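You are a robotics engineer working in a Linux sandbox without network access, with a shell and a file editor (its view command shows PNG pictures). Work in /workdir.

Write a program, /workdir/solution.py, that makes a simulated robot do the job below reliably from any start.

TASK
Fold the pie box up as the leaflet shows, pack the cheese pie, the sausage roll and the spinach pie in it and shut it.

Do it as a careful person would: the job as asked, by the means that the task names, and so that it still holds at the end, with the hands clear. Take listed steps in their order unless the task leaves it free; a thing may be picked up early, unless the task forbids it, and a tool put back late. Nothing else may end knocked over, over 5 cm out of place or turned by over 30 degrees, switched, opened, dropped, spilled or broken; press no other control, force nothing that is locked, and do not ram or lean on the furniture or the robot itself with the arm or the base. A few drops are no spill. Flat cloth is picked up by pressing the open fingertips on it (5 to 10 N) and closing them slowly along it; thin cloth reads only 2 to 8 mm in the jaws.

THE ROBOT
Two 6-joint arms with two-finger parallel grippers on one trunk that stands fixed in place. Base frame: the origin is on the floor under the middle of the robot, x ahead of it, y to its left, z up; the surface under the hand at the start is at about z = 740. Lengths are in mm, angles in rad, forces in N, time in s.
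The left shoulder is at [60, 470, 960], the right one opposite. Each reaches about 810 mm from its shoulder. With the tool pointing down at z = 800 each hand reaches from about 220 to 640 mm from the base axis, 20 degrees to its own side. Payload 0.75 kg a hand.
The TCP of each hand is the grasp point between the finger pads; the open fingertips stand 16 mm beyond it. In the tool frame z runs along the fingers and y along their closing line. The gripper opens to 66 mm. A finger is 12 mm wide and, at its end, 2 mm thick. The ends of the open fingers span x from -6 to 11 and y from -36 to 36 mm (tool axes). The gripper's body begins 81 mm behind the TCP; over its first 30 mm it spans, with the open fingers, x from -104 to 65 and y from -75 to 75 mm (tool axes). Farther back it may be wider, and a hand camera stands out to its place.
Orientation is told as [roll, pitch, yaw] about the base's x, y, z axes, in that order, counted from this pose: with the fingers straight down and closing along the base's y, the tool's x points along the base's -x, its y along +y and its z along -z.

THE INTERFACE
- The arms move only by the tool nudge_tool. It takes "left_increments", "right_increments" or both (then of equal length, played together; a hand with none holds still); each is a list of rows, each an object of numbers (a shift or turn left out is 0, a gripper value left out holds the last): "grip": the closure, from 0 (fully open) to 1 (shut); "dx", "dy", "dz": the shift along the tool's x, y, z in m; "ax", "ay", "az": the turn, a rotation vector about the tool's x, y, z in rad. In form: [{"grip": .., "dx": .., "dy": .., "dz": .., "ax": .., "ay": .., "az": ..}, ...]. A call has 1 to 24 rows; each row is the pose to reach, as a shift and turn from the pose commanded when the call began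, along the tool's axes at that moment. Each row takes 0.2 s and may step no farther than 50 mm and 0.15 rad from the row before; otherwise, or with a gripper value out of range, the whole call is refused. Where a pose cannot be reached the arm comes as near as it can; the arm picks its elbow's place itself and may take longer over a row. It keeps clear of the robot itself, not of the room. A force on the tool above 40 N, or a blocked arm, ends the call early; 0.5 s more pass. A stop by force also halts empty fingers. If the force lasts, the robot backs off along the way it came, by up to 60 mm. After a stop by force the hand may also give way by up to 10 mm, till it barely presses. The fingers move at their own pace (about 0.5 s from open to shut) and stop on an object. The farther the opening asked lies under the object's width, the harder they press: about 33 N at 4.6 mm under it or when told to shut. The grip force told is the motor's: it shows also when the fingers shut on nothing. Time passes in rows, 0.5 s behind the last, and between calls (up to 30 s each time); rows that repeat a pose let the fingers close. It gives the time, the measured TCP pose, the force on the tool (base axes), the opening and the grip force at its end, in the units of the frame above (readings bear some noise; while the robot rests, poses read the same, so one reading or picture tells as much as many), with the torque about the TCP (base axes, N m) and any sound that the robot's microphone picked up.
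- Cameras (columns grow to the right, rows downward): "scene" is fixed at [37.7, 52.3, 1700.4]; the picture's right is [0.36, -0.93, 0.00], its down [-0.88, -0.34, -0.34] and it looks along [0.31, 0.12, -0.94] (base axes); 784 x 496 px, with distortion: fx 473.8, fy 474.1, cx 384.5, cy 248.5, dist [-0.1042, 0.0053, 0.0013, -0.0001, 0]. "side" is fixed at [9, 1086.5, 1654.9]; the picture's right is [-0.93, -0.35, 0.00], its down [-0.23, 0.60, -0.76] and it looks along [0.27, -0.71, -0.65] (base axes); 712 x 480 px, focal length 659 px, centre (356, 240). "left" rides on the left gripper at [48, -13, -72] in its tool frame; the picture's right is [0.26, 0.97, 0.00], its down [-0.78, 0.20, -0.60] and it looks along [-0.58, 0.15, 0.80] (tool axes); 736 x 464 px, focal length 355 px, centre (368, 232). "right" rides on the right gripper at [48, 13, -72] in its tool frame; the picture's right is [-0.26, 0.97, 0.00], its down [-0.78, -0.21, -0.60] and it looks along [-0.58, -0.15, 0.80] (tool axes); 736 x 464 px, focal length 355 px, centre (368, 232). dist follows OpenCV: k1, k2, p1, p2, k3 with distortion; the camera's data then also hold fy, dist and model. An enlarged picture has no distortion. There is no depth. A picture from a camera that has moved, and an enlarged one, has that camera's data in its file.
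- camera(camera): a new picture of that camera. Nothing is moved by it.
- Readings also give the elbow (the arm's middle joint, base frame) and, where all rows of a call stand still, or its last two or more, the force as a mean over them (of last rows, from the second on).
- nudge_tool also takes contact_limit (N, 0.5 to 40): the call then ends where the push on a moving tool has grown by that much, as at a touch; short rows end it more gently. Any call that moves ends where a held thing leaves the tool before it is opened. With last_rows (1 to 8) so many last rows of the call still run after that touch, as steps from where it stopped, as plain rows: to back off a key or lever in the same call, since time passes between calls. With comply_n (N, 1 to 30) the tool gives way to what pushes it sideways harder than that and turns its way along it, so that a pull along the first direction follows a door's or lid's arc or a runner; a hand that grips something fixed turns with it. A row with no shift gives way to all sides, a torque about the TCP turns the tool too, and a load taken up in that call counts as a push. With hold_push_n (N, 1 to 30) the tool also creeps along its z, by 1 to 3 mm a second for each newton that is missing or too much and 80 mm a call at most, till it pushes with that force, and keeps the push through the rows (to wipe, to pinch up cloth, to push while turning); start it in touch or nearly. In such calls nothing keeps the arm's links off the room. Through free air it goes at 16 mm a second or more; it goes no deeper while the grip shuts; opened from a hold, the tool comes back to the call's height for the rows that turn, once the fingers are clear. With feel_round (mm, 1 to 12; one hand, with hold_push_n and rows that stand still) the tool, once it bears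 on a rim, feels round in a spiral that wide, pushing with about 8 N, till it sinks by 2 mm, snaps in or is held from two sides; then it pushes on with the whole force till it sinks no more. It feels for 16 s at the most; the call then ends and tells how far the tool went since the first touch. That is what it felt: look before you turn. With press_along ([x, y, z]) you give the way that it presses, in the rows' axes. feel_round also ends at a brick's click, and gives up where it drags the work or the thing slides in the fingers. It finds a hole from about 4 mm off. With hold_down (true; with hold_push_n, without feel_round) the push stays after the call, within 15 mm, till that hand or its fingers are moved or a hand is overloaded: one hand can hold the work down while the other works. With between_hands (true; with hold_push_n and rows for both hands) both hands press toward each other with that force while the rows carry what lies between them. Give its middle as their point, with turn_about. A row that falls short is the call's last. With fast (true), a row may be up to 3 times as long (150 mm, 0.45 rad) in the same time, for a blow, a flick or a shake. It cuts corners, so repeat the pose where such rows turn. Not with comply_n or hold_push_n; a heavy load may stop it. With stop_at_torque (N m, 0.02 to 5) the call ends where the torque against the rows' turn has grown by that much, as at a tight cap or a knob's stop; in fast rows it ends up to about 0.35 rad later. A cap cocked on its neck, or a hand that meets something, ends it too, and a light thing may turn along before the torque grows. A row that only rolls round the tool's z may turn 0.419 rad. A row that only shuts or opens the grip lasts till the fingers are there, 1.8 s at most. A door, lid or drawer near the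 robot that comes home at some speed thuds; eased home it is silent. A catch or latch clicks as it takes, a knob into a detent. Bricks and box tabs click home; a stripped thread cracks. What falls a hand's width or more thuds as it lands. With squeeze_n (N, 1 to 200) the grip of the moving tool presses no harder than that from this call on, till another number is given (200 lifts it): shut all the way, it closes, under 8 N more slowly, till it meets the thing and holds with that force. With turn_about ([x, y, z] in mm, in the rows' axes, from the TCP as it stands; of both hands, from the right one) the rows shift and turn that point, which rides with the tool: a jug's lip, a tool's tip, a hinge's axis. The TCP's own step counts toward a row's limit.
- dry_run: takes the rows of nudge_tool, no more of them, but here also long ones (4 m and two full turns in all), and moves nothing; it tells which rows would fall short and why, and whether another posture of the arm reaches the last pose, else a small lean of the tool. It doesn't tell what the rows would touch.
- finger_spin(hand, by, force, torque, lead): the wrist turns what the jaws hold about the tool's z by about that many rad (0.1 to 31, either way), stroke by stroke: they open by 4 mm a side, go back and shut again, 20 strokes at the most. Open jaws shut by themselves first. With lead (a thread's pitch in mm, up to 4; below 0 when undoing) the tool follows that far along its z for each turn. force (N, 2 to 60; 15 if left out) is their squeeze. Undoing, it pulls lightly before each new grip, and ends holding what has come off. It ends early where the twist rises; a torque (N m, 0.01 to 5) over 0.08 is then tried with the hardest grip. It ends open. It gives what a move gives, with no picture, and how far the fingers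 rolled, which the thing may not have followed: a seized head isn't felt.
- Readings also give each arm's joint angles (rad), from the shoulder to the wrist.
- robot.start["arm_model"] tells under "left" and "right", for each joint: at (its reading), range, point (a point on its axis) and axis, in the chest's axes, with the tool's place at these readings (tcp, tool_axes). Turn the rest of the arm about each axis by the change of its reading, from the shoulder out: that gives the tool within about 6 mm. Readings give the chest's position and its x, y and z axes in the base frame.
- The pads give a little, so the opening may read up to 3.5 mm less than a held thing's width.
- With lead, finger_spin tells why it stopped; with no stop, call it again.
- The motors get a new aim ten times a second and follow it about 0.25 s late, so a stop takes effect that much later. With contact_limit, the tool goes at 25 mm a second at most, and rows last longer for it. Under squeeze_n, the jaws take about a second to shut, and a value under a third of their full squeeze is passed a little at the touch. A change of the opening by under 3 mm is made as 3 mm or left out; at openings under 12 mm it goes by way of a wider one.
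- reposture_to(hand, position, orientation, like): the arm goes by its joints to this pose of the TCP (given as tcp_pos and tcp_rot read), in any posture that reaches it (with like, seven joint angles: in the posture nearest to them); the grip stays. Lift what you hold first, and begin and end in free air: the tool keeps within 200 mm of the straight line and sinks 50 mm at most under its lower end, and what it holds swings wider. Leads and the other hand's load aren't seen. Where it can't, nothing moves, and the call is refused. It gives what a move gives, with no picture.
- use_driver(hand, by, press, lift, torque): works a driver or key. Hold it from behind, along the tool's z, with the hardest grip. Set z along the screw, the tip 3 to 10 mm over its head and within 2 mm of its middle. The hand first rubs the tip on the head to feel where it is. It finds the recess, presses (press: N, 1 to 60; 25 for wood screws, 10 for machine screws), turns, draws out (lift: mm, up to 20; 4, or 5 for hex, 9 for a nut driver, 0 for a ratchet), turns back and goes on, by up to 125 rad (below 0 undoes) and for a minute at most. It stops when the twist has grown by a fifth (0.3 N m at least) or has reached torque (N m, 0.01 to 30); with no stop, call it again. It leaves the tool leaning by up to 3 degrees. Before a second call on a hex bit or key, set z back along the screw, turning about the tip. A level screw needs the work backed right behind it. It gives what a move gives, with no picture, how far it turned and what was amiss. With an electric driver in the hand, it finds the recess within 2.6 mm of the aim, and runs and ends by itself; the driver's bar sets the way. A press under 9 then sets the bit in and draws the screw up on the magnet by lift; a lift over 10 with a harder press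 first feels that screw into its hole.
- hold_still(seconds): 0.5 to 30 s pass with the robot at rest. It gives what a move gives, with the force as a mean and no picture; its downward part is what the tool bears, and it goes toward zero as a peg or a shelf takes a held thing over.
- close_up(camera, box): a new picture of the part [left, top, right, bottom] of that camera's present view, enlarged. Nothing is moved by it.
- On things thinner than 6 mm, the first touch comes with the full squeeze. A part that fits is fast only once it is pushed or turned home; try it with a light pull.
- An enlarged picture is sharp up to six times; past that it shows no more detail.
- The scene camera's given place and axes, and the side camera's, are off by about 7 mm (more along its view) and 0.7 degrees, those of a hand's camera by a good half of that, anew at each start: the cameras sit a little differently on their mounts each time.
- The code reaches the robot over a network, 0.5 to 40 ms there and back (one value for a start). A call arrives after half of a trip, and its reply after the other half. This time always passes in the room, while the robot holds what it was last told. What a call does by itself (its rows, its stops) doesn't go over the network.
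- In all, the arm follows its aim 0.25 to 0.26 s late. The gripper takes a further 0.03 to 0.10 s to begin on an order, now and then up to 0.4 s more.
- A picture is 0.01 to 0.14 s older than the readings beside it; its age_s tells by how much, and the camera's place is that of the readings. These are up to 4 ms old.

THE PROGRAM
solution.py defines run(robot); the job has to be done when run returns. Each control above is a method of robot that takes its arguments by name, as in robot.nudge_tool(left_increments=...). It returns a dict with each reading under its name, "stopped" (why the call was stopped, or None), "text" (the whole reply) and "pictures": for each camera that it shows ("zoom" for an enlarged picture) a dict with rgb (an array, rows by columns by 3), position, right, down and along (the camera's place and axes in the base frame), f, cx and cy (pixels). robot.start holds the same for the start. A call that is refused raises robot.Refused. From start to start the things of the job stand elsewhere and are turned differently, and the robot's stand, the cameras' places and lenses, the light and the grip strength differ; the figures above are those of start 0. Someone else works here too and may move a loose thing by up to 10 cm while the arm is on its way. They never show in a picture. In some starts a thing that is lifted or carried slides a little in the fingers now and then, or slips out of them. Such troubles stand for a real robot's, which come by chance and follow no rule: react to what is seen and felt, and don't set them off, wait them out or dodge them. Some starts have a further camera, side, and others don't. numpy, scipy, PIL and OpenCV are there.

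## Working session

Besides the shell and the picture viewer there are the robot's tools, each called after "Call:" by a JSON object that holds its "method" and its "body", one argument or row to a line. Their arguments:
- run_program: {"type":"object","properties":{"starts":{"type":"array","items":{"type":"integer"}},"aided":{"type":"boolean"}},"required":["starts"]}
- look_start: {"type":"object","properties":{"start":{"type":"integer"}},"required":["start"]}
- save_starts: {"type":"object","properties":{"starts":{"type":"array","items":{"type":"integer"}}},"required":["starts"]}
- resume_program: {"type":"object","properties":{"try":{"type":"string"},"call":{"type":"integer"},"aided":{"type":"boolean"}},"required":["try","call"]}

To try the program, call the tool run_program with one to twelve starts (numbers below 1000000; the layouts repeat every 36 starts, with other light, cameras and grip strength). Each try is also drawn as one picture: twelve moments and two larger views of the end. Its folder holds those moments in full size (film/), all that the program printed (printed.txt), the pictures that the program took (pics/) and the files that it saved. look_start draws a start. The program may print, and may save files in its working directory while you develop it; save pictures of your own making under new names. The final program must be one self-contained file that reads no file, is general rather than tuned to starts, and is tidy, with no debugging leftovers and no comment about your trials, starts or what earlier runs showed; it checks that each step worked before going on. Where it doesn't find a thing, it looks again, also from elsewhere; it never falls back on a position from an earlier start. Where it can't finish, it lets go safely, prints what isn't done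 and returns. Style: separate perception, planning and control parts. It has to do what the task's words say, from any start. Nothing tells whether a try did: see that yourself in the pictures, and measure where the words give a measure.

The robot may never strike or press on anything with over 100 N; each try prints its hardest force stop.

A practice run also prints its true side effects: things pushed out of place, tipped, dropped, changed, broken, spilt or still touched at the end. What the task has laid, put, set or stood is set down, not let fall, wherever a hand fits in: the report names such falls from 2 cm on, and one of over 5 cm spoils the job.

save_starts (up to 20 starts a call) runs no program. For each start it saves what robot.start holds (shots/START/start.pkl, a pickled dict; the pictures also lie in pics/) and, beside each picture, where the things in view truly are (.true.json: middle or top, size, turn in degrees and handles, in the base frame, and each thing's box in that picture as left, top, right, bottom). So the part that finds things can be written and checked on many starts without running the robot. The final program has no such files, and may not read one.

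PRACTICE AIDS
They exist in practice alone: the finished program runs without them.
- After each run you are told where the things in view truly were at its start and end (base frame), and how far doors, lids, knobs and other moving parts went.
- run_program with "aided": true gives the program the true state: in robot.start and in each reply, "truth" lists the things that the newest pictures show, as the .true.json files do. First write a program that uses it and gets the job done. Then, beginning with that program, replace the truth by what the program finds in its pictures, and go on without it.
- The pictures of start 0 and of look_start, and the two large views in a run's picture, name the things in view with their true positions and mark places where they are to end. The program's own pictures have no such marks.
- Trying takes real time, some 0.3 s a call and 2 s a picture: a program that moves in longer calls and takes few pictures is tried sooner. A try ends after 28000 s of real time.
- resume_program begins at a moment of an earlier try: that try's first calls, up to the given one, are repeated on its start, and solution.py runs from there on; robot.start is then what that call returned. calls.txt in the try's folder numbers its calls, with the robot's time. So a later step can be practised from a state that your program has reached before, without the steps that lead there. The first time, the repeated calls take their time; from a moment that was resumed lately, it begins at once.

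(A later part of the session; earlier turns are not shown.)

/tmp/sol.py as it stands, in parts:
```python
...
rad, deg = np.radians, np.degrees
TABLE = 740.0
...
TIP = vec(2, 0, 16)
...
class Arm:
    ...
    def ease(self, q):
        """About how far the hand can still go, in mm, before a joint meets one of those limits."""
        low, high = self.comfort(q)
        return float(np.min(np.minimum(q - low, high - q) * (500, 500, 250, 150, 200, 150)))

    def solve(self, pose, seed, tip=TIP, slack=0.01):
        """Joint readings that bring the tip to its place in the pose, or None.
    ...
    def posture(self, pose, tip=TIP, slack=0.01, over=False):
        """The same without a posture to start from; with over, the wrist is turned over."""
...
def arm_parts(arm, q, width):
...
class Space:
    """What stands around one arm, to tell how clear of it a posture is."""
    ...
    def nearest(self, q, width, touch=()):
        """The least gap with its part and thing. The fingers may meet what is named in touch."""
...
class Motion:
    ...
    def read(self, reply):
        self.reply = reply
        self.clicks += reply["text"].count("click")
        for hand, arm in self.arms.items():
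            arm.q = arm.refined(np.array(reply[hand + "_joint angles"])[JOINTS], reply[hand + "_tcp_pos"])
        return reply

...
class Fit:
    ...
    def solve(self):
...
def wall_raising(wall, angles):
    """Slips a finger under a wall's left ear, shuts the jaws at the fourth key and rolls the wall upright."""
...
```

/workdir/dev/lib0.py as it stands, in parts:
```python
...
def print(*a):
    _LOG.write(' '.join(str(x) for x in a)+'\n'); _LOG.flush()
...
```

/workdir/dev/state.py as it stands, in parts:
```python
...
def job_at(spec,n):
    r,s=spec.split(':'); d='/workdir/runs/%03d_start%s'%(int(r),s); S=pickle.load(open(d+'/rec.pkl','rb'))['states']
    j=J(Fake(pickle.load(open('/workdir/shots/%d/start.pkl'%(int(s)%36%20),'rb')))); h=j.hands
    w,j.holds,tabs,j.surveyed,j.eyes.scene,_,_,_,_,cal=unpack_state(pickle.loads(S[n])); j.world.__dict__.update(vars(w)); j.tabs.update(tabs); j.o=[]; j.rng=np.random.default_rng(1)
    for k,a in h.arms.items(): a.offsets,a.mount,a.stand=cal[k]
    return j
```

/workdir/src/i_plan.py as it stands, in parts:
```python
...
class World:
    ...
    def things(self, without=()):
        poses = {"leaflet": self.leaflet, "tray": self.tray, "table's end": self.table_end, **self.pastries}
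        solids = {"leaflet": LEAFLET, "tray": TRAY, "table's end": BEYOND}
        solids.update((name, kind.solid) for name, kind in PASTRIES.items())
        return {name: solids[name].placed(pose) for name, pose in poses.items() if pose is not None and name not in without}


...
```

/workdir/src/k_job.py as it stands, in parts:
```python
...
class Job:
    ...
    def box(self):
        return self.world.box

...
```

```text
truly, parts that move: pie box front wall turns from 90 (shut) to 0 (open) degrees: 0 at the start, -0.1 to 144.2 on the way, 89.4 at the end; pie box right outer wall turns from 90 (shut) to 0 (open) degrees: -0 at the start, -2.6 to 90.4 on the way, 89.6 at the end; pie box right front ear turns from 90 (shut) to 0 (open) degrees: -0 at the start, -7 to 147.7 on the way, 89.5 at the end; pie box back wall turns from 90 (shut) to 0 (open) degrees: -0 at the start, -0 to 148.1 on the way, 90.7 at the end; pie box right wall top turns from 90 (shut) to 0 (open) degrees: 0 at the start, -0.5 to 103.3 on the way, 89.3 at the end; pie box right back ear turns from 90 (shut) to 0 (open) degrees: 0 at the start, -21.2 to 159.5 on the way, 89.5 at the end; pie box left front ear turns from 90 (shut) to 0 (open) degrees: -0 at the start, -27.2 to 153.7 on the way, 89.5 at the end; pie box left outer wall turns from 90 (shut) to 0 (open) degrees: -0 at the start, -0.3 to 90.4 on the way, 89.6 at the end
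Could not pack the sausage roll: it has been moved
The box is folded, packed and shut.

start 79: the program ran to its end; ended at 885 s after 514 calls; force stops 0; side effects: none; picture: runs/087_start79/film.png
truly, at the start (base frame, mm): pie box middle [301.0, 275.0, 741.0], turned -129.0 degrees; cheese pie middle [496.0, -110.0, 754.0], turned 88.0 degrees; pie box inside top [304.0, 272.0, 742.0], turned -129.0 degrees; sausage roll middle [408.0, -107.0, 755.0], turned 88.0 degrees; spinach pie middle [320.0, -104.0, 754.0], turned 88.0 degrees; pie box left back ear middle [441.0, 309.0, 741.0], turned to 0.0 degrees (shut 90.0, open 0.0); pie box left wall top middle [399.0, 398.0, 741.0], turned to 0.0 degrees (shut 90.0, open 0.0); pie box left lid wing middle [509.0, 245.0, 741.0], turned to 0.0 degrees (shut 90.0, open 0.0); pie box left inner wall middle [420.0, 424.0, 741.0], turned to 0.0 degrees (shut 90.0, open 0.0); pie box left outer wall middle [377.0, 371.0, 741.0], turned to -0.0 degrees (shut 90.0, open 0.0); pastry tray middle [408.0, -107.0, 744.0], turned 88.0 degrees; pie box back wall middle [372.0, 219.0, 741.0], turned to -0.0 degrees (shut 90.0, open 0.0); pie box lid middle [441.0, 163.0, 741.0], turned to -0.0 degrees (shut 90.0, open 0.0); pie box left front ear middle [302.0, 420.0, 741.0], turned to -0.0 degrees (shut 90.0, open 0.0); pie box leaflet middle [719.0, 221.0, 873.0], turned -91.0 degrees; pie box right lid wing middle [376.0, 79.0, 741.0], turned to 0.0 degrees (shut 90.0, open 0.0)
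truly, at the end (base frame, mm): pie box middle [372.0, 147.0, 741.0], turned -85.0 degrees; cheese pie middle [358.0, 185.0, 752.0], turned -177.0 degrees; pie box inside top [376.0, 148.0, 742.0], turned -85.0 degrees; sausage roll middle [415.0, 120.0, 753.0], turned -85.0 degrees; spinach pie middle [362.0, 110.0, 752.0], turned -146.0 degrees; dehumidifier fan middle [480.0, -590.0, 910.0], turned to -0.0 degrees (shut 0.0, open 360.0); pie box left wall top middle [364.0, 236.0, 805.0], turned to 88.6 degrees (shut 90.0, open 0.0); pie box left outer wall middle [364.0, 238.0, 773.0], turned to 89.6 degrees (shut 90.0, open 0.0); pie box left lid wing middle [365.0, 228.0, 779.0], turned to 92.8 degrees (shut 90.0, open 0.0); pie box left front ear middle [331.0, 233.0, 772.0], turned to 89.5 degrees (shut 90.0, open 0.0); pie box left inner wall middle [364.0, 233.0, 774.0], turned to 90.7 degrees (shut 90.0, open 0.0); pie box left back ear middle [396.0, 239.0, 771.0], turned to 89.5 degrees (shut 90.0, open 0.0); pie box lid middle [373.0, 147.0, 803.0], turned to 91.3 degrees (shut 90.0, open 0.0); pie box front wall middle [314.0, 142.0, 773.0], turned to 89.4 degrees (shut 90.0, open 0.0); pie box tuck flap middle [316.0, 142.0, 772.0], turned to 88.3 degrees (shut 90.0, open 0.0); pie box back wall middle [430.0, 153.0, 773.0], turned to 90.8 degrees (shut 90.0, open 0.0)
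truly, parts that move: pie box left back ear turns from 90 (shut) to 0 (open) degrees: 0 at the start, -24.3 to 154.1 on the way, 89.5 at the end; pie box left wall top turns from 90 (shut) to 0 (open) degrees: 0 at the start, -0.3 to 103.6 on the way, 88.6 at the end; pie box left lid wing turns from 90 (shut) to 0 (open) degrees: 0 at the start, 0 to 156.6 on the way, 92.8 at the end; pie box left inner wall turns from 90 (shut) to 0 (open) degrees: 0 at the start, 0 to 104.7 on the way, 90.7 at the end; pie box left outer wall turns from 90 (shut) to 0 (open) degrees: -0 at the start, -0 to 90.4 on the way, 89.6 at the end; pie box back wall turns from 90 (shut) to 0 (open) degrees: -0 at the start, -0 to 147.7 on the way, 90.8 at the end; pie box lid turns from 90 (shut) to 0 (open) degrees: -0 at the start, -1.4 to 91.3 on the way, 91.3 at the end; pie box left front ear turns from 90 (shut) to 0 (open) degrees: -0 at the start, -27.9 to 156.1 on the way, 89.5 at the end
The box is folded, packed and shut.

start 116: the program ran to its end; ended at 893 s after 518 calls; force stops 0; side effects: none; picture: runs/087_start116/film.png
truly, at the start (base frame, mm): pie box middle [362.0, 20.0, 741.0], turned -126.0 degrees; cheese pie middle [600.0, -329.0, 754.0], turned 78.0 degrees; pie box inside top [365.0, 18.0, 742.0], turned -126.0 degrees; sausage roll middle [514.0, -311.0, 755.0], turned 78.0 degrees; spinach pie middle [428.0, -293.0, 754.0], turned 78.0 degrees; pie box front wall middle [288.0, 72.0, 741.0], turned to 0.0 degrees (shut 90.0, open 0.0); pie box back wall middle [436.0, -33.0, 741.0], turned to -0.0 degrees (shut 90.0, open 0.0); pie box right outer wall middle [290.0, -80.0, 741.0], turned to -0.0 degrees (shut 90.0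, open 0.0); pie box right front ear middle [223.0, -22.0, 741.0], turned to -0.0 degrees (shut 90.0, open 0.0); pie box left outer wall middle [433.0, 120.0, 741.0], turned to -0.0 degrees (shut 90.0, open 0.0); pie box right back ear middle [368.0, -125.0, 741.0], turned to 0.0 degrees (shut 90.0, open 0.0); pie box right wall top middle [270.0, -108.0, 741.0], turned to 0.0 degrees (shut 90.0, open 0.0); pie box left front ear middle [356.0, 165.0, 741.0], turned to -0.0 degrees (shut 90.0, open 0.0); pie box left back ear middle [501.0, 61.0, 741.0], turned to 0.0 degrees (shut 90.0, open 0.0); pie box left wall top middle [453.0, 148.0, 741.0], turned to 0.0 degrees (shut 90.0, open 0.0); pastry tray middle [514.0, -311.0, 744.0], turned 78.0 degrees
truly, at the end (base frame, mm): pie box middle [373.0, 152.0, 741.0], turned -85.0 degrees; cheese pie middle [362.0, 190.0, 752.0], turned -178.0 degrees; pie box inside top [377.0, 153.0, 742.0], turned -85.0 degrees; sausage roll middle [415.0, 123.0, 753.0], turned -86.0 degrees; spinach pie middle [366.0, 114.0, 752.0], turned -126.0 degrees; pie box left wall top middle [365.0, 241.0, 805.0], turned to 87.9 degrees (shut 90.0, open 0.0); pie box left outer wall middle [365.0, 243.0, 773.0], turned to 89.6 degrees (shut 90.0, open 0.0); pie box left lid wing middle [365.0, 234.0, 779.0], turned to 91.1 degrees (shut 90.0, open 0.0); pie box left front ear middle [332.0, 238.0, 772.0], turned to 89.5 degrees (shut 90.0, open 0.0); pie box left inner wall middle [365.0, 238.0, 774.0], turned to 91.4 degrees (shut 90.0, open 0.0); pie box left back ear middle [397.0, 244.0, 771.0], turned to 89.5 degrees (shut 90.0, open 0.0); pastry tray middle [514.0, -311.0, 744.0], turned 78.0 degrees; dehumidifier fan middle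 [530.0, -740.0, 910.0], turned to -0.0 degrees (shut 0.0, open 360.0); pie box lid middle [374.0, 153.0, 803.0], turned to 91.5 degrees (shut 90.0, open 0.0); pie box front wall middle [315.0, 147.0, 773.0], turned to 89.4 degrees (shut 90.0, open 0.0); pie box tuck flap middle [317.0, 147.0, 772.0], turned to 88.1 degrees (shut 90.0, open 0.0)
truly, parts that move: pie box front wall turns from 90 (shut) to 0 (open) degrees: 0 at the start, 0 to 144.7 on the way, 89.4 at the end; pie box back wall turns from 90 (shut) to 0 (open) degrees: -0 at the start, -0 to 148 on the way, 90.6 at the end; pie box right outer wall turns from 90 (shut) to 0 (open) degrees: -0 at the start, -5.5 to 90.4 on the way, 89.6 at the end; pie box right front ear turns from 90 (shut) to 0 (open) degrees: -0 at the start, -8 to 154 on the way, 89.5 at the end; pie box left outer wall turns from 90 (shut) to 0 (open) degrees: -0 at the start, -0 to 90.4 on the way, 89.6 at the end; pie box right back ear turns from 90 (shut) to 0 (open) degrees: 0 at the start, -21 to 163 on the way, 89.5 at the end; pie box right wall top turns from 90 (shut) to 0 (open) degrees: 0 at the start, -0.3 to 102.6 on the way, 89.6 at the end; pie box left front ear turns from 90 (shut) to 0 (open) degrees: -0 at the start, -27.5 to 153.5 on the way, 89.5 at the end
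The box is folded, packed and shut.

start 82: the program ran to its end; ended at 901 s after 520 calls; force stops 1, the hardest at 40 N; side effects: none; picture: runs/087_start82/film.png
truly, at the start (base frame, mm): pie box middle [351.0, 91.0, 741.0], turned -81.0 degrees; cheese pie middle [305.0, -238.0, 754.0], turned -109.0 degrees; pie box inside top [355.0, 91.0, 742.0], turned -81.0 degrees; sausage roll middle [388.0, -267.0, 755.0], turned -109.0 degrees; spinach pie middle [471.0, -296.0, 754.0], turned -109.0 degrees; pastry tray middle [388.0, -267.0, 744.0], turned -109.0 degrees; pie box front wall middle [262.0, 77.0, 741.0], turned to 0.0 degrees (shut 90.0, open 0.0); pie box right front ear middle [280.0, -36.0, 741.0], turned to -0.0 degrees (shut 90.0, open 0.0); pie box left front ear middle [246.0, 191.0, 741.0], turned to -0.0 degrees (shut 90.0, open 0.0); pie box right outer wall middle [369.0, -31.0, 741.0], turned to -0.0 degrees (shut 90.0, open 0.0); pie box left outer wall middle [333.0, 212.0, 741.0], turned to -0.0 degrees (shut 90.0, open 0.0); pie box right wall top middle [374.0, -65.0, 741.0], turned to 0.0 degrees (shut 90.0, open 0.0); pie box back wall middle [440.0, 104.0, 741.0], turned to -0.0 degrees (shut 90.0, open 0.0); pie box left wall top middle [328.0, 246.0, 741.0], turned to 0.0 degrees (shut 90.0, open 0.0); pie box right inner wall middle [379.0, -98.0, 741.0], turned to 0.0 degrees (shut 90.0, open 0.0); pie box right back ear middle [456.0, -9.0, 741.0], turned to 0.0 degrees (shut 90.0, open 0.0)
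truly, at the end (base frame, mm): pie box middle [364.0, 153.0, 741.0], turned -84.0 degrees; cheese pie middle [342.0, 190.0, 752.0], turned 7.0 degrees; pie box inside top [368.0, 153.0, 742.0], turned -84.0 degrees; sausage roll middle [406.0, 128.0, 753.0], turned 97.0 degrees; spinach pie middle [349.0, 114.0, 752.0], turned 64.0 degrees; pie box left wall top middle [355.0, 241.0, 805.0], turned to 88.8 degrees (shut 90.0, open 0.0); pie box left outer wall middle [355.0, 243.0, 773.0], turned to 89.6 degrees (shut 90.0, open 0.0); pie box left lid wing middle [355.0, 234.0, 779.0], turned to 92.5 degrees (shut 90.0, open 0.0); pie box left inner wall middle [355.0, 238.0, 774.0], turned to 90.6 degrees (shut 90.0, open 0.0); pie box left front ear middle [322.0, 237.0, 772.0], turned to 89.5 degrees (shut 90.0, open 0.0); pie box left back ear middle [387.0, 244.0, 771.0], turned to 89.5 degrees (shut 90.0, open 0.0); pastry tray middle [388.0, -267.0, 744.0], turned -109.0 degrees; dehumidifier fan middle [530.0, -740.0, 910.0], turned to -0.0 degrees (shut 0.0, open 360.0); pie box lid middle [365.0, 153.0, 803.0], turned to 91.2 degrees (shut 90.0, open 0.0); pie box front wall middle [306.0, 146.0, 773.0], turned to 89.4 degrees (shut 90.0, open 0.0); pie box tuck flap middle [308.0, 147.0, 772.0], turned to 88.4 degrees (shut 90.0, open 0.0)
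truly, parts that move: pie box front wall turns from 90 (shut) to 0 (open) degrees: 0 at the start, 0 to 144 on the way, 89.4 at the end; pie box right front ear turns from 90 (shut) to 0 (open) degrees: -0 at the start, -6.7 to 151.1 on the way, 89.5 at the end; pie box left front ear turns from 90 (shut) to 0 (open) degrees: -0 at the start, -27.2 to 155.2 on the way, 89.5 at the end; pie box right outer wall turns from 90 (shut) to 0 (open) degrees: -0 at the start, -1.5 to 90.4 on the way, 89.6 at the end; pie box left outer wall turns from 90 (shut) to 0 (open) degrees: -0 at the start, -0 to 90.4 on the way, 89.6 at the end; pie box right wall top turns from 90 (shut) to 0 (open) degrees: 0 at the start, 0 to 102.9 on the way, 90.9 at the end; pie box back wall turns from 90 (shut) to 0 (open) degrees: -0 at the start, -0 to 147.3 on the way, 90.8 at the end; pie box left wall top turns from 90 (shut) to 0 (open) degrees: 0 at the start, 0 to 103.5 on the way, 88.8 at the end
Could not raise the front wall: stopped in row 4 (left hand): the force on the tool passed its limit at 40 N (the readings are from after the stop); the commanded pose is now the measured one
The box is folded, packed and shut.

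start 83: the program ran to its end; ended at 912 s after 530 calls; force stops 0; side effects: none; picture: runs/087_start83/film.png
truly, at the start (base frame, mm): pie box middle [345.0, 310.0, 741.0], turned -81.0 degrees; cheese pie middle [367.0, -141.0, 754.0], turned -70.0 degrees; pie box inside top [349.0, 310.0, 742.0], turned -81.0 degrees; sausage roll middle [450.0, -110.0, 755.0], turned -70.0 degrees; spinach pie middle [533.0, -79.0, 754.0], turned -70.0 degrees; pie box right outer wall middle [365.0, 188.0, 741.0], turned to -0.0 degrees (shut 90.0, open 0.0); pie box back wall middle [435.0, 324.0, 741.0], turned to -0.0 degrees (shut 90.0, open 0.0); pie box right back ear middle [451.0, 211.0, 741.0], turned to 0.0 degrees (shut 90.0, open 0.0); pie box right wall top middle [370.0, 154.0, 741.0], turned to 0.0 degrees (shut 90.0, open 0.0); pie box front wall middle [256.0, 295.0, 741.0], turned to 0.0 degrees (shut 90.0, open 0.0); pie box right front ear middle [276.0, 183.0, 741.0], turned to -0.0 degrees (shut 90.0, open 0.0); pie box right inner wall middle [375.0, 121.0, 741.0], turned to 0.0 degrees (shut 90.0, open 0.0); pastry tray middle [450.0, -110.0, 744.0], turned -70.0 degrees; pie box lid middle [523.0, 338.0, 741.0], turned to -0.0 degrees (shut 90.0, open 0.0); pie box right lid wing middle [541.0, 233.0, 741.0], turned to 0.0 degrees (shut 90.0, open 0.0); pie box left outer wall middle [326.0, 431.0, 741.0], turned to -0.0 degrees (shut 90.0, open 0.0)
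truly, at the end (base frame, mm): pie box middle [385.0, 148.0, 741.0], turned -84.0 degrees; cheese pie middle [369.0, 182.0, 752.0], turned 3.0 degrees; pie box inside top [389.0, 149.0, 742.0], turned -84.0 degrees; sausage roll middle [427.0, 122.0, 753.0], turned 94.0 degrees; spinach pie middle [372.0, 107.0, 752.0], turned -65.0 degrees; dehumidifier fan middle [530.0, -540.0, 910.0], turned to -0.0 degrees (shut 0.0, open 360.0); pie box left wall top middle [376.0, 237.0, 805.0], turned to 88.8 degrees (shut 90.0, open 0.0); pie box left outer wall middle [376.0, 239.0, 773.0], turned to 89.6 degrees (shut 90.0, open 0.0); pie box left lid wing middle [377.0, 230.0, 779.0], turned to 90.7 degrees (shut 90.0, open 0.0); pie box left front ear middle [344.0, 233.0, 772.0], turned to 89.5 degrees (shut 90.0, open 0.0); pie box left inner wall middle [377.0, 234.0, 774.0], turned to 90.5 degrees (shut 90.0, open 0.0); pie box left back ear middle [408.0, 240.0, 771.0], turned to 89.5 degrees (shut 90.0, open 0.0); pie box lid middle [386.0, 148.0, 803.0], turned to 91.5 degrees (shut 90.0, open 0.0); pie box front wall middle [327.0, 142.0, 773.0], turned to 89.4 degrees (shut 90.0, open 0.0); pie box tuck flap middle [329.0, 143.0, 772.0], turned to 88.1 degrees (shut 90.0, open 0.0); pie box back wall middle [443.0, 154.0, 773.0], turned to 90.6 degrees (shut 90.0, open 0.0)
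truly, parts that move: pie box right outer wall turns from 90 (shut) to 0 (open) degrees: -0 at the start, -2.7 to 90.4 on the way, 89.6 at the end; pie box back wall turns from 90 (shut) to 0 (open) degrees: -0 at the start, -0.1 to 148.1 on the way, 90.6 at the end; pie box right back ear turns from 90 (shut) to 0 (open) degrees: 0 at the start, -21.3 to 160.3 on the way, 89.5 at the end; pie box right wall top turns from 90 (shut) to 0 (open) degrees: 0 at the start, -0.2 to 102.8 on the way, 89.7 at the end; pie box front wall turns from 90 (shut) to 0 (open) degrees: 0 at the start, 0 to 143.9 on the way, 89.4 at the end; pie box right front ear turns from 90 (shut) to 0 (open) degrees: -0 at the start, -6.6 to 150.3 on the way, 89.5 at the end; pie box right inner wall turns from 90 (shut) to 0 (open) degrees: 0 at the start, 0 to 105.5 on the way, 89.7 at the end; pie box lid turns from 90 (shut) to 0 (open) degrees: -0 at the start, -0.7 to 91.5 on the way, 91.5 at the end
The box is folded, packed and shut.

start 84: the program ran to its end; ended at 925 s after 536 calls; force stops 0; side effects: none; picture: runs/087_start84/film.png
truly, at the start (base frame, mm): pie box middle [372.0, 93.0, 741.0], turned -66.0 degrees; cheese pie middle [406.0, -176.0, 756.0], turned -169.0 degrees; pie box inside top [375.0, 94.0, 742.0], turned -66.0 degrees; sausage roll middle [423.0, -263.0, 756.0], turned -169.0 degrees; spinach pie middle [439.0, -349.0, 754.0], turned -169.0 degrees; pie box front wall middle [290.0, 55.0, 741.0], turned to 0.0 degrees (shut 90.0, open 0.0); pie box right front ear middle [338.0, -48.0, 741.0], turned to 0.0 degrees (shut 90.0, open 0.0); pastry tray middle [423.0, -263.0, 745.0], turned -169.0 degrees; pie box right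 outer wall middle [423.0, -19.0, 741.0], turned to 0.1 degrees (shut 90.0, open 0.0); pie box back wall middle [454.0, 130.0, 741.0], turned to -0.1 degrees (shut 90.0, open 0.0); pie box left front ear middle [243.0, 160.0, 741.0], turned to 0.0 degrees (shut 90.0, open 0.0); pie box right wall top middle [437.0, -51.0, 741.0], turned to -0.2 degrees (shut 90.0, open 0.0); pie box left outer wall middle [321.0, 205.0, 741.0], turned to 0.0 degrees (shut 90.0, open 0.0); pie box right back ear middle [500.0, 25.0, 741.0], turned to -0.0 degrees (shut 90.0, open 0.0); pie box right inner wall middle [451.0, -81.0, 741.0], turned to -0.1 degrees (shut 90.0, open 0.0); pie box left wall top middle [306.0, 236.0, 741.0], turned to -0.0 degrees (shut 90.0, open 0.0)
truly, at the end (base frame, mm): pie box middle [365.0, 153.0, 741.0], turned -85.0 degrees; cheese pie middle [345.0, 190.0, 752.0], turned 5.0 degrees; pie box inside top [369.0, 154.0, 742.0], turned -85.0 degrees; sausage roll middle [404.0, 131.0, 753.0], turned 95.0 degrees; pie box left wall top middle [357.0, 242.0, 805.0], turned to 88.5 degrees (shut 90.0, open 0.0); pie box left outer wall middle [357.0, 244.0, 773.0], turned to 89.6 degrees (shut 90.0, open 0.0); pie box left lid wing middle [357.0, 235.0, 779.0], turned to 91.4 degrees (shut 90.0, open 0.0); pie box left inner wall middle [357.0, 239.0, 774.0], turned to 90.8 degrees (shut 90.0, open 0.0); pie box left front ear middle [324.0, 238.0, 772.0], turned to 89.5 degrees (shut 90.0, open 0.0); dehumidifier fan middle [530.0, -690.0, 910.0], turned to -0.0 degrees (shut 0.0, open 360.0); pie box left back ear middle [389.0, 244.0, 771.0], turned to 89.5 degrees (shut 90.0, open 0.0); pastry tray middle [420.0, -264.0, 744.0], turned -169.0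 degrees; pie box lid middle [365.0, 153.0, 803.0], turned to 91.5 degrees (shut 90.0, open 0.0); pie box front wall middle [306.0, 148.0, 773.0], turned to 89.4 degrees (shut 90.0, open 0.0); pie box tuck flap middle [309.0, 148.0, 772.0], turned to 88.1 degrees (shut 90.0, open 0.0); pie box back wall middle [423.0, 159.0, 773.0], turned to 90.6 degrees (shut 90.0, open 0.0)
truly, parts that move: pie box front wall turns from 90 (shut) to 0 (open) degrees: 0 at the start, 0 to 144.7 on the way, 89.4 at the end; pie box right front ear turns from 90 (shut) to 0 (open) degrees: 0 at the start, -7.9 to 149.8 on the way, 89.5 at the end; pie box right outer wall turns from 90 (shut) to 0 (open) degrees: 0.1 at the start, -3.1 to 90.4 on the way, 89.6 at the end; pie box back wall turns from 90 (shut) to 0 (open) degrees: -0.1 at the start, -0.1 to 147.5 on the way, 90.6 at the end; pie box left front ear turns from 90 (shut) to 0 (open) degrees: 0 at the start, -27.2 to 150.3 on the way, 89.5 at the end; pie box right wall top turns from 90 (shut) to 0 (open) degrees: -0.2 at the start, -0.3 to 101.4 on the way, 89.5 at the end; pie box left outer wall turns from 90 (shut) to 0 (open) degrees: 0 at the start, -0.1 to 90.4 on the way, 89.6 at the end; pie box right back ear turns from 90 (shut) to 0 (open) degrees: -0 at the start, -20 to 158.1 on the way, 89.5 at the end
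The box is folded, packed and shut.

start 121: the program ran to its end; ended at 949 s after 550 calls; force stops 0; side effects: none; picture: runs/087_start121/film.png
truly, at the start (base frame, mm): pie box middle [361.0, 277.0, 741.0], turned -72.0 degrees; cheese pie middle [384.0, -72.0, 754.0], turned 161.0 degrees; pie box inside top [365.0, 278.0, 742.0], turned -72.0 degrees; sausage roll middle [354.0, -155.0, 755.0], turned 161.0 degrees; spinach pie middle [325.0, -238.0, 754.0], turned 161.0 degrees; pie box back wall middle [448.0, 304.0, 741.0], turned to -0.0 degrees (shut 90.0, open 0.0); pie box right back ear middle [480.0, 194.0, 741.0], turned to 0.0 degrees (shut 90.0, open 0.0); pie box left back ear middle [412.0, 413.0, 741.0], turned to 0.0 degrees (shut 90.0, open 0.0); pie box right outer wall middle [398.0, 159.0, 741.0], turned to -0.0 degrees (shut 90.0, open 0.0); pie box left outer wall middle [324.0, 394.0, 741.0], turned to -0.0 degrees (shut 90.0, open 0.0); pie box front wall middle [275.0, 249.0, 741.0], turned to 0.0 degrees (shut 90.0, open 0.0); pastry tray middle [354.0, -155.0, 744.0], turned 161.0 degrees; pie box lid middle [533.0, 331.0, 741.0], turned to -0.0 degrees (shut 90.0, open 0.0); pie box right wall top middle [409.0, 127.0, 741.0], turned to 0.0 degrees (shut 90.0, open 0.0); pie box left wall top middle [314.0, 427.0, 741.0], turned to 0.0 degrees (shut 90.0, open 0.0); pie box right lid wing middle [566.0, 229.0, 741.0], turned to 0.0 degrees (shut 90.0, open 0.0)
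truly, at the end (base frame, mm): pie box middle [373.0, 153.0, 741.0], turned -86.0 degrees; cheese pie middle [357.0, 191.0, 752.0], turned 3.0 degrees; pie box inside top [377.0, 153.0, 742.0], turned -86.0 degrees; sausage roll middle [413.0, 129.0, 753.0], turned 93.0 degrees; spinach pie middle [359.0, 117.0, 752.0], turned -43.0 degrees; dehumidifier fan middle [530.0, -590.0, 910.0], turned to -0.0 degrees (shut 0.0, open 360.0); pie box left wall top middle [366.0, 241.0, 805.0], turned to 88.6 degrees (shut 90.0, open 0.0); pie box left outer wall middle [366.0, 244.0, 773.0], turned to 89.6 degrees (shut 90.0, open 0.0); pie box left lid wing middle [366.0, 235.0, 779.0], turned to 90.4 degrees (shut 90.0, open 0.0); pie box left front ear middle [334.0, 239.0, 772.0], turned to 89.5 degrees (shut 90.0, open 0.0); pie box left inner wall middle [367.0, 239.0, 774.0], turned to 90.8 degrees (shut 90.0, open 0.0); pie box left back ear middle [398.0, 243.0, 771.0], turned to 89.5 degrees (shut 90.0, open 0.0); pie box lid middle [373.0, 153.0, 803.0], turned to 91.2 degrees (shut 90.0, open 0.0); pie box front wall middle [314.0, 149.0, 773.0], turned to 89.4 degrees (shut 90.0, open 0.0); pie box tuck flap middle [316.0, 149.0, 772.0], turned to 88.4 degrees (shut 90.0, open 0.0); pie box back wall middle [430.0, 157.0, 773.0], turned to 90.9 degrees (shut 90.0, open 0.0)
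truly, parts that move: pie box back wall turns from 90 (shut) to 0 (open) degrees: -0 at the start, -0 to 146.4 on the way, 90.9 at the end; pie box right back ear turns from 90 (shut) to 0 (open) degrees: 0 at the start, -17.3 to 156 on the way, 89.5 at the end; pie box left back ear turns from 90 (shut) to 0 (open) degrees: 0 at the start, -22.3 to 158.6 on the way, 89.5 at the end; pie box right outer wall turns from 90 (shut) to 0 (open) degrees: -0 at the start, -0 to 90.4 on the way, 89.6 at the end; pie box left outer wall turns from 90 (shut) to 0 (open) degrees: -0 at the start, -0 to 90.4 on the way, 89.6 at the end; pie box front wall turns from 90 (shut) to 0 (open) degrees: 0 at the start, 0 to 142.8 on the way, 89.4 at the end; pie box lid turns from 90 (shut) to 0 (open) degrees: -0 at the start, -0.8 to 91.2 on the way, 91.2 at the end; pie box right wall top turns from 90 (shut) to 0 (open) degrees: 0 at the start, -0.3 to 102.1 on the way, 88.9 at the end
Could not pack the spinach pie: there is no room for the box
The box is folded, packed and shut.
```

```bash
cd /workdir; tail -1 runs/087_start84/log.txt | cut -c1-200; echo; awk '/== raise the front/{p=1} /== fold the right back/{p=0} p' runs/087_start82/log.txt | cut -c1-200 | head -40; echo; awk '/== pack the cheese/{p=1} /== fold the lid/{p=0} p' runs/087_start121/log.txt | grep -v "pk w" | cut -c1-200
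```

```text
END t925 cpu55 box(365,153,-85) FW=89 BW=91 LID=92 TK=88 LW=91 RW=92 ch[-39 -17 12]/-90/0 sa[25 37 13]/0/0 sp[38 -16 12]/85/0

== raise the front wall  #84 t167 cpu11 box(405,212,-113) BW=86 LBE=4 RBE=-7 
  look #89 v3 ag0.97/434 0.7s d[1 7 0] r[0 -0 -0] 
  look #95 v3 ag0.97/391 0.6s d[1 7 -0] r[0 -0 -0] 
    #101 t189 l[-76 -82 39] w66 F[-2 -3 2] box(404,213,-113) BW=86 LFE=71 LBE=4 RBE=-7 
    #102 t191 l[-87 -81 62] w66 F[0 1 -2] box(404,213,-113) BW=86 LFE=34 LBE=4 RBE=-7 
  look #105 v3 ag0.98/434 0.7s d[2 8 -0] r[0 -0 0] 
  look #112 v2 ag0.98/558 0.4s d[2 8 -0] r[0 -0 -0] 
    #114 t210 l[-124 -92 21] w44 F[1 -2 1] box(404,213,-113) BW=86 LFE=34 LBE=4 RBE=-7 stopped in row 4 (left hand): the force on the tool passed its limit at 40 N (the readings
!! raise the front wall: stopped in row 4 (left hand): the force on the tool passed its limit at 40 N (the readings are from after the stop); the commanded pose is now the measured one send<perform<ra
  look #121 v1 ag0.98/403 0.6s d[2 8 -0] r[0 -0 -0] 
== raise the front wall  #121 t222 cpu14 box(404,213,-113) BW=86 LFE=34 LBE=4 RBE=-7 
  look #128 v2 ag0.98/557 0.4s d[2 8 0] r[0 -0 -0] 
    #131 t237 l[-108 -82 22] w1 F[2 -2 2] box(402,213,-112) BW=83 LFE=42 RBE=-7 
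    #132 t238 l[-107 -82 22] w1 F[1 -3 1] box(402,214,-112) BW=83 LFE=42 RBE=-7 
    #133 t241 l[-112 -65 36] w1 F[2 -3 3] box(406,214,-111) FW=42 BW=83 LFE=25 RBE=-7 
    #134 t243 l[-114 -49 39] w1 F[2 -3 3] box(409,213,-110) FW=89 BW=83 RBE=-7 
  look #136 v2 ag0.96/485 0.6s d[2 7 2] r[-0 1 0] 
    #137 t246 l[-113 -36 35] w1 F[-1 0 -2] box(408,213,-113) FW=133 BW=82 LFE=-22 RBE=-7 
    #138 t248 l[-112 -33 31] w1 F[1 -3 2] box(408,212,-113) z2 tilt2 FW=143 BW=82 LFE=-27 RBE=-7 
    #139 t258 box(409,212,-113) FW=144 BW=82 LFE=-27 RFE=-7 RBE=-7 
    #140 t260 l[-114 -45 37] w1 F[1 -2 2] box(404,211,-114) FW=105 BW=82 LFE=-4 RBE=-7 
    #141 t262 l[-115 -45 36] w28 F[2 -2 2] box(404,211,-114) FW=87 BW=81 RBE=-7 
    #142 t263 l[-161 -43 56] w28 F[2 -3 1] box(404,211,-114) FW=86 BW=81 RBE=-7 
  look #146 v1 ag0.99/408 0.6s d[1 8 -0] r[-0 -0 -0] 

== pack the cheese pie  #329 t575 cpu36 box(409,138,-73) FW=89 BW=89 
    #330 t577 r[86 0 31] w28 F[-2 3 -0] box(409,138,-73) FW=89 BW=89 
  look #336 v2 ag0.96/404 0.3s d[-3 -2 0] r[0 0 0] 
    #338 t593 l[-91 -0 43] w6 F[-2 -1 2] box(407,141,-74) FW=89 BW=89 
    #339 t599 l[-91 1 44] w6 F[-2 6 0] box(334,72,-4) FW=89 BW=89 
    #340 t600 l[-90 2 44] w6 F[-2 5 1] box(333,71,-4) FW=89 BW=89 
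  look #342 v2 ag0.82/239 0.4s d[-1 2 0] r[-0 0 1] 
    #343 t601 l[-91 2 43] w28 F[-1 2 1] box(334,71,-4) FW=89 BW=89 
  look #346 v1 ag0.96/278 0.2s d[-3 2 0] r[0 0 1] 
  spot #349 ch [2 2] -1
  spot #352 ch [1 1] -1
  look #360 v2 ag0.88/290 0.3s d[-2 2 0] r[0 0 1] 
  look #368 v2 ag0.97/390 0.3s d[-3 2 0] r[-0 0 1] 
  spot #369 ch [3 -0] +2
  packed ch[-40 -15 12]/89/0
== pack the sausage roll  #369 t634 cpu43 box(334,71,-4) FW=89 BW=89 ch[-40 -15 12]/89/0
  spot #373 sa [2 2] +1
  spot #376 sa [3 2] +0
  look #384 v2 ag0.83/278 0.3s d[-2 2 0] r[0 0 1] 
    #386 t661 r[26 38 18] w28 F[-4 -6 1] box(334,71,-3) FW=89 BW=89 
    #387 t663 r[26 38 20] w37 F[-3 -7 1] box(334,72,-3) FW=90 BW=89 
  look #392 v2 ag0.98/391 0.3s d[-2 2 0] r[-0 0 0] 
  spot #393 ch [2 -2] +1 sa [-2 -3] +4
  packed ch[-39 -14 12]/89/0 sa[26 38 13]/-4/0
== pack the spinach pie  #393 t669 cpu49 box(334,72,-3) FW=90 BW=89 ch[-39 -14 12]/89/0 sa[26 38 13]/-4/0
!! pack the spinach pie: there is no room for the box place<stands_for<set_at<pack
  look #397 v1 ag0.98/283 0.2s d[-2 2 0] r[0 0 0] 
== make room for the box  #397 t682 cpu55 box(334,72,-3) FW=90 BW=89 ch[-39 -14 12]/89/0 sa[26 38 13]/-4/0
== pack the spinach pie  #408 t698 cpu56 box(334,72,-3) FW=90 BW=89 ch[-39 -14 12]/89/0 sa[26 38 13]/-4/0
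  spot #411 sp [5 3] +0
  spot #414 sp [4 2] +0
  look #422 v2 ag0.91/266 0.4s d[-2 2 0] r[0 0 0] 
  look #430 v2 ag0.97/390 0.2s d[-2 2 0] r[-0 0 0] 
  spot #431 ch [2 -1] +1 sa [-2 -3] -4 sp [2 -2] +0
  packed ch[-39 -14 12]/89/0 sa[26 38 13]/-4/0 sp[34 -18 12]/42/0
== put the tray back  #431 t726 cpu58 box(334,72,-3) FW=90 BW=89 ch[-39 -14 12]/89/0 sa[26 38 13]/-4/0 sp[34 -18 12]/42/0
  look #435 v2 ag0.93/320 0.2s d[-2 2 0] r[0 0 0] 
    #437 t738 l[-90 6 46] w6 F[-1 -1 5] box(333,72,-3) FW=90 BW=89 
    #438 t744 l[-90 2 45] w6 F[2 1 -2] box(380,140,-77) FW=90 BW=89 
    #439 t746 l[-91 3 45] w6 F[1 1 -2] box(385,150,-86) FW=90 BW=89 
  look #441 v2 ag0.98/291 0.4s d[-2 -2 -0] r[-1 0 0] 
  look #446 v1 ag0.97/298 0.2s d[-2 -2 0] r[-0 0 0] 
```

```bash
cd /workdir; cat dev/state.py; sed -n 1,110p src/h_moves.py; sed -n 108,118p runs/087_start82/calls.txt; grep "cal " runs/087_start82/log.txt
```

```text
# offline job from a recorded state: j=job_at('73:3',32)
import sys
exec(open('/workdir/dev/fake2.py').read().split("if __name__")[0])
_h=open('/workdir/dev/hook.py').read(); exec(_h[_h.index('def unpack_state'):_h.index('def run(robot)')])
def job_at(spec,n):
    r,s=spec.split(':'); d='/workdir/runs/%03d_start%s'%(int(r),s); S=pickle.load(open(d+'/rec.pkl','rb'))['states']
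    j=J(Fake(pickle.load(open('/workdir/shots/%d/start.pkl'%(int(s)%36%20),'rb')))); h=j.hands
    w,j.holds,tabs,j.surveyed,j.eyes.scene,_,_,_,_,cal=unpack_state(pickle.loads(S[n])); j.world.__dict__.update(vars(w)); j.tabs.update(tabs); j.o=[]; j.rng=np.random.default_rng(1)
    for k,a in h.arms.items(): a.offsets,a.mount,a.stand=cal[k]
    return j


class Stroke:
    """A path for one hand in the frame of the box. make turns a key into a tool pose and an opening of the jaws.

    The first leg holds only the start; each further leg leads on to the next key in short steps.
    """

    def __init__(self, hand, make, keys, over=False, stride=10.0):
        self.hand, self.over = hand, over
        keys = np.array(keys, float).reshape(len(keys), -1)
        self.legs = [[make(*keys[0])]]
        for a, b in zip(keys, keys[1:]):
            (start, was), (end, width) = make(*a), make(*b)
            shift, angle = start.gap(end)
            count = 1 + int(max(shift / stride, angle / 0.09, abs(width - was) / 12))
            self.legs.append([make(*(a + (b - a) * (i + 1) / count)) for i in range(count)])
        self.keys = [leg[-1] for leg in self.legs]
        self.start, self.end = self.keys[0][0], self.keys[-1][0]


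def fingertip(y):
    return TIP + vec(0, y, 0)


def own_frames(angles):
    return Box(Pose(), angles).frames()


def beside(side, finger=-1, frame=Pose()):
    """Makes poses from keys (u, v, z, lean, tilt, heading, opening) told for the right side; mirrored for the left.

    The point is that of one fingertip, or with finger 0 the middle between them.
    """
    s = SIDES[side]

    def make(u, v, z, lean, tilt, heading, width):
        if s < 0:
            lean, heading = 180 - lean, 180 - heading
        tip = fingertip(finger * s * width / 2)
        return frame @ tool_pose(vec(s * u, v, z), lean, tilt, lean - 90 - heading, tip), width

    return make


def pinching(hand, grasp, back, width):
    """Brings the open jaws along their own line to a grasp."""
    return Stroke(hand, lambda distance: (grasp @ Pose((0, 0, -distance)), width), [back, 0], stride=15)


def across_card(u, v, pointing, up):
    """A grasp of the flat blank by its faces, the fingers pointing to that azimuth and the tool's y up or down."""
    z, y = vec(np.cos(rad(pointing)), np.sin(rad(pointing)), 0), up * UP
    R = np.stack([np.cross(y, z), y, z], 1)
    return Pose(vec(u, v, 1) - R @ TIP, R)


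WALLS = {"back": 1, "front": -1}
EAR_LENGTH = 54.5


def pinning(wall):
    """Sets the right hand's shut fingers on a wall's right ear."""
    def make(z):
        return tool_pose(vec(122, WALLS[wall] * 88, z), 0, 32, 0 if wall == "back" else 180), 0

    return Stroke("right", make, [30, 3], stride=14)


def prying(wall):
    """Sets a fingertip of the left hand on the table just off the end of a wall's left ear."""
    def make(z):
        return tool_pose(vec(-153, WALLS[wall] * 85, z), 180, 7, 0, fingertip(OPEN / 2)), OPEN

    return Stroke("left", make, [25, 1], stride=12)


def by_the_ear(wall, angle, ear_angle):
    """The tool that holds a wall's left ear."""
    ear = f"left {wall} ear"
    grasp = across_card(-114, 87, -27, -1) if wall == "back" else across_card(-116, -94, 23, 1)
    return own_frames({wall: angle, ear: ear_angle})[ear] @ grasp + 2 * UP


def room_under(wall, angles):
    """How much lower than on the flat blank a finger can pass under a wall's ear."""
    return np.clip(20 * np.sin(rad(angles[wall])), 0, 14)


def ear_is_up(wall, angles):
    return EAR_LENGTH * np.sin(rad(angles[f"left {wall} ear"])) + room_under(wall, angles) > 14


def wall_raising(wall, angles):
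    """Slips a finger under a wall's left ear, shuts the jaws at the fourth key and rolls the wall upright."""
    s, now = WALLS[wall], angles[wall]
    R = by_the_ear(wall, 0, 45 - 0.38 * now).R
    frame = own_frames({wall: now})[wall] @ Pose(-room_under(wall, angles) * UP)

    def make(share, u, z, angle, ear_angle, width):
        under = frame @ Pose(vec(u, s * (87 - 0.4 * (u + 117)), z) - R @ fingertip(s * 22), R)
        return under.toward(by_the_ear(wall, angle, ear_angle), share), width

    first = now + 2, 42 - 0.38 * now
    keys = [(0, u, z, *first, 44) for u, z in ((-165, 30), (-160, 7), (-118, 7))]
    keys += [(1, -118, 7, *pair, 0) for pair in (first, (45 + now / 2, 25 - now / 4), (90, 0))]
    return Stroke("left", make, keys, over=True)


def wall_creasing(wall):
108 201.0 s nudge_tool
109 202.4 s reposture_to
110 206.9 s nudge_tool
111 206.9 s close_up
112 207.0 s close_up
113 208.5 s nudge_tool
114 209.8 s nudge_tool
115 211.0 s nudge_tool
116 212.1 s nudge_tool
117 212.9 s reposture_to
118 217.3 s nudge_tool
  cal left [-0.2 -0.2 -0.2  2.4 -2.2 -2.1] [-2.1  1.4 -2.7] [-0.7 -0.7  1.5]
  cal right [-0.1 -0.  -0.1 -0.6 -1.1  0.6] [-1.6  2.   4.3] [-0.3  0.2 -0.3]
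```

```bash
cd /workdir; cat > /tmp/t.py <<'E'
exec(open('/workdir/dev/state.py').read())
j=job_at('87:82',121); h=j.hands
s=wall_raising('front',j.angles); a=h.arms['left']; q=a.posture(j.box.pose@s.start,slack=.15,over=True)
sp=Space(a,j.world.things(),None)
for i,leg in enumerate(s.legs[:4]):
    for pose,w in leg:
        q=a.solve(j.box.pose@pose,q); P=arm_parts(a,q,w)
        print(i,(j.box.pose@pose)(TIP).round(),deg(q).round(),'ease %.0f'%a.ease(q),sp.nearest(q,w,('table',)),{k:round(p.points[:,2].min()-TABLE) for k,p in P.items() if p.points[:,2].min()<TABLE+25})
print(deg(a.limits))
E
python3 /tmp/t.py 2>&1 | cut -c1-220; ls runs/087_start82/pics | awk -F_ '$1>=100 && $1<=125' | tr '\n' ' '
```

```text
0 [371. 387. 786.] [ -15.   26.  132. -117.  -53.  -82.] ease 136 (37.68804931640625, 'minus knuckle', 'table') {}
1 [371. 385. 778.] [ -15.   28.  132. -115.  -53.  -84.] ease 134 (30.0220947265625, 'minus knuckle', 'table') {'minus finger': 19}
1 [371. 383. 770.] [ -14.   29.  132. -114.  -52.  -85.] ease 132 (22.35333251953125, 'minus knuckle', 'table') {'minus finger': 12, 'minus knuckle': 22}
1 [371. 382. 763.] [ -14.   31.  132. -113.  -52.  -87.] ease 130 (14.68450927734375, 'minus knuckle', 'table') {'minus finger': 4, 'minus knuckle': 15, 'rail': 18}
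2 [371. 373. 763.] [ -12.   31.  132. -111.  -51.  -87.] ease 128 (14.67364501953125, 'minus knuckle', 'table') {'minus finger': 4, 'minus knuckle': 15, 'rail': 18}
2 [371. 364. 763.] [ -11.   31.  132. -109.  -50.  -87.] ease 126 (14.66278076171875, 'minus knuckle', 'table') {'minus finger': 4, 'minus knuckle': 15, 'rail': 18}
2 [370. 355. 763.] [  -9.   31.  133. -108.  -50.  -87.] ease 124 (14.65191650390625, 'minus knuckle', 'table') {'minus finger': 4, 'minus knuckle': 15, 'rail': 18}
2 [370. 345. 763.] [  -7.   30.  133. -106.  -49.  -88.] ease 122 (14.64105224609375, 'minus knuckle', 'table') {'minus finger': 4, 'minus knuckle': 15, 'rail': 18}
2 [370. 336. 763.] [  -5.   30.  133. -104.  -49.  -88.] ease 120 (14.63018798828125, 'minus knuckle', 'table') {'minus finger': 4, 'minus knuckle': 15, 'rail': 18}
3 [369. 339. 763.] [  -6.   31.  133. -105.  -49.  -87.] ease 122 (17.3275146484375, 'rail', 'table') {'minus finger': 8, 'minus knuckle': 18, 'rail': 17}
3 [368. 341. 763.] [  -7.   31.  133. -106.  -50.  -86.] ease 125 (16.68212890625, 'rail', 'table') {'minus finger': 12, 'minus knuckle': 22, 'rail': 17}
3 [368. 343. 763.] [  -7.   31.  132. -107.  -51.  -85.] ease 128 (16.04119873046875, 'rail', 'table') {'minus finger': 16, 'rail': 16}
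3 [367. 345. 763.] [  -8.   32.  132. -108.  -52.  -84.] ease 130 (15.40478515625, 'rail', 'table') {'plus finger': 21, 'minus finger': 20, 'rail': 15}
[[-175.  175.]
 [-104.   70.]
 [   2.  178.]
 [-175.  175.]
 [-105.  126.]
 [-175.  175.]]
105_zoom.json 105_zoom.png 109_zoom.json 109_zoom.png 110_zoom.json 110_zoom.png 111_zoom.json 111_zoom.png 115_zoom.json 115_zoom.png 116_zoom.json 116_zoom.png 117_zoom.json 117_zoom.png 
```

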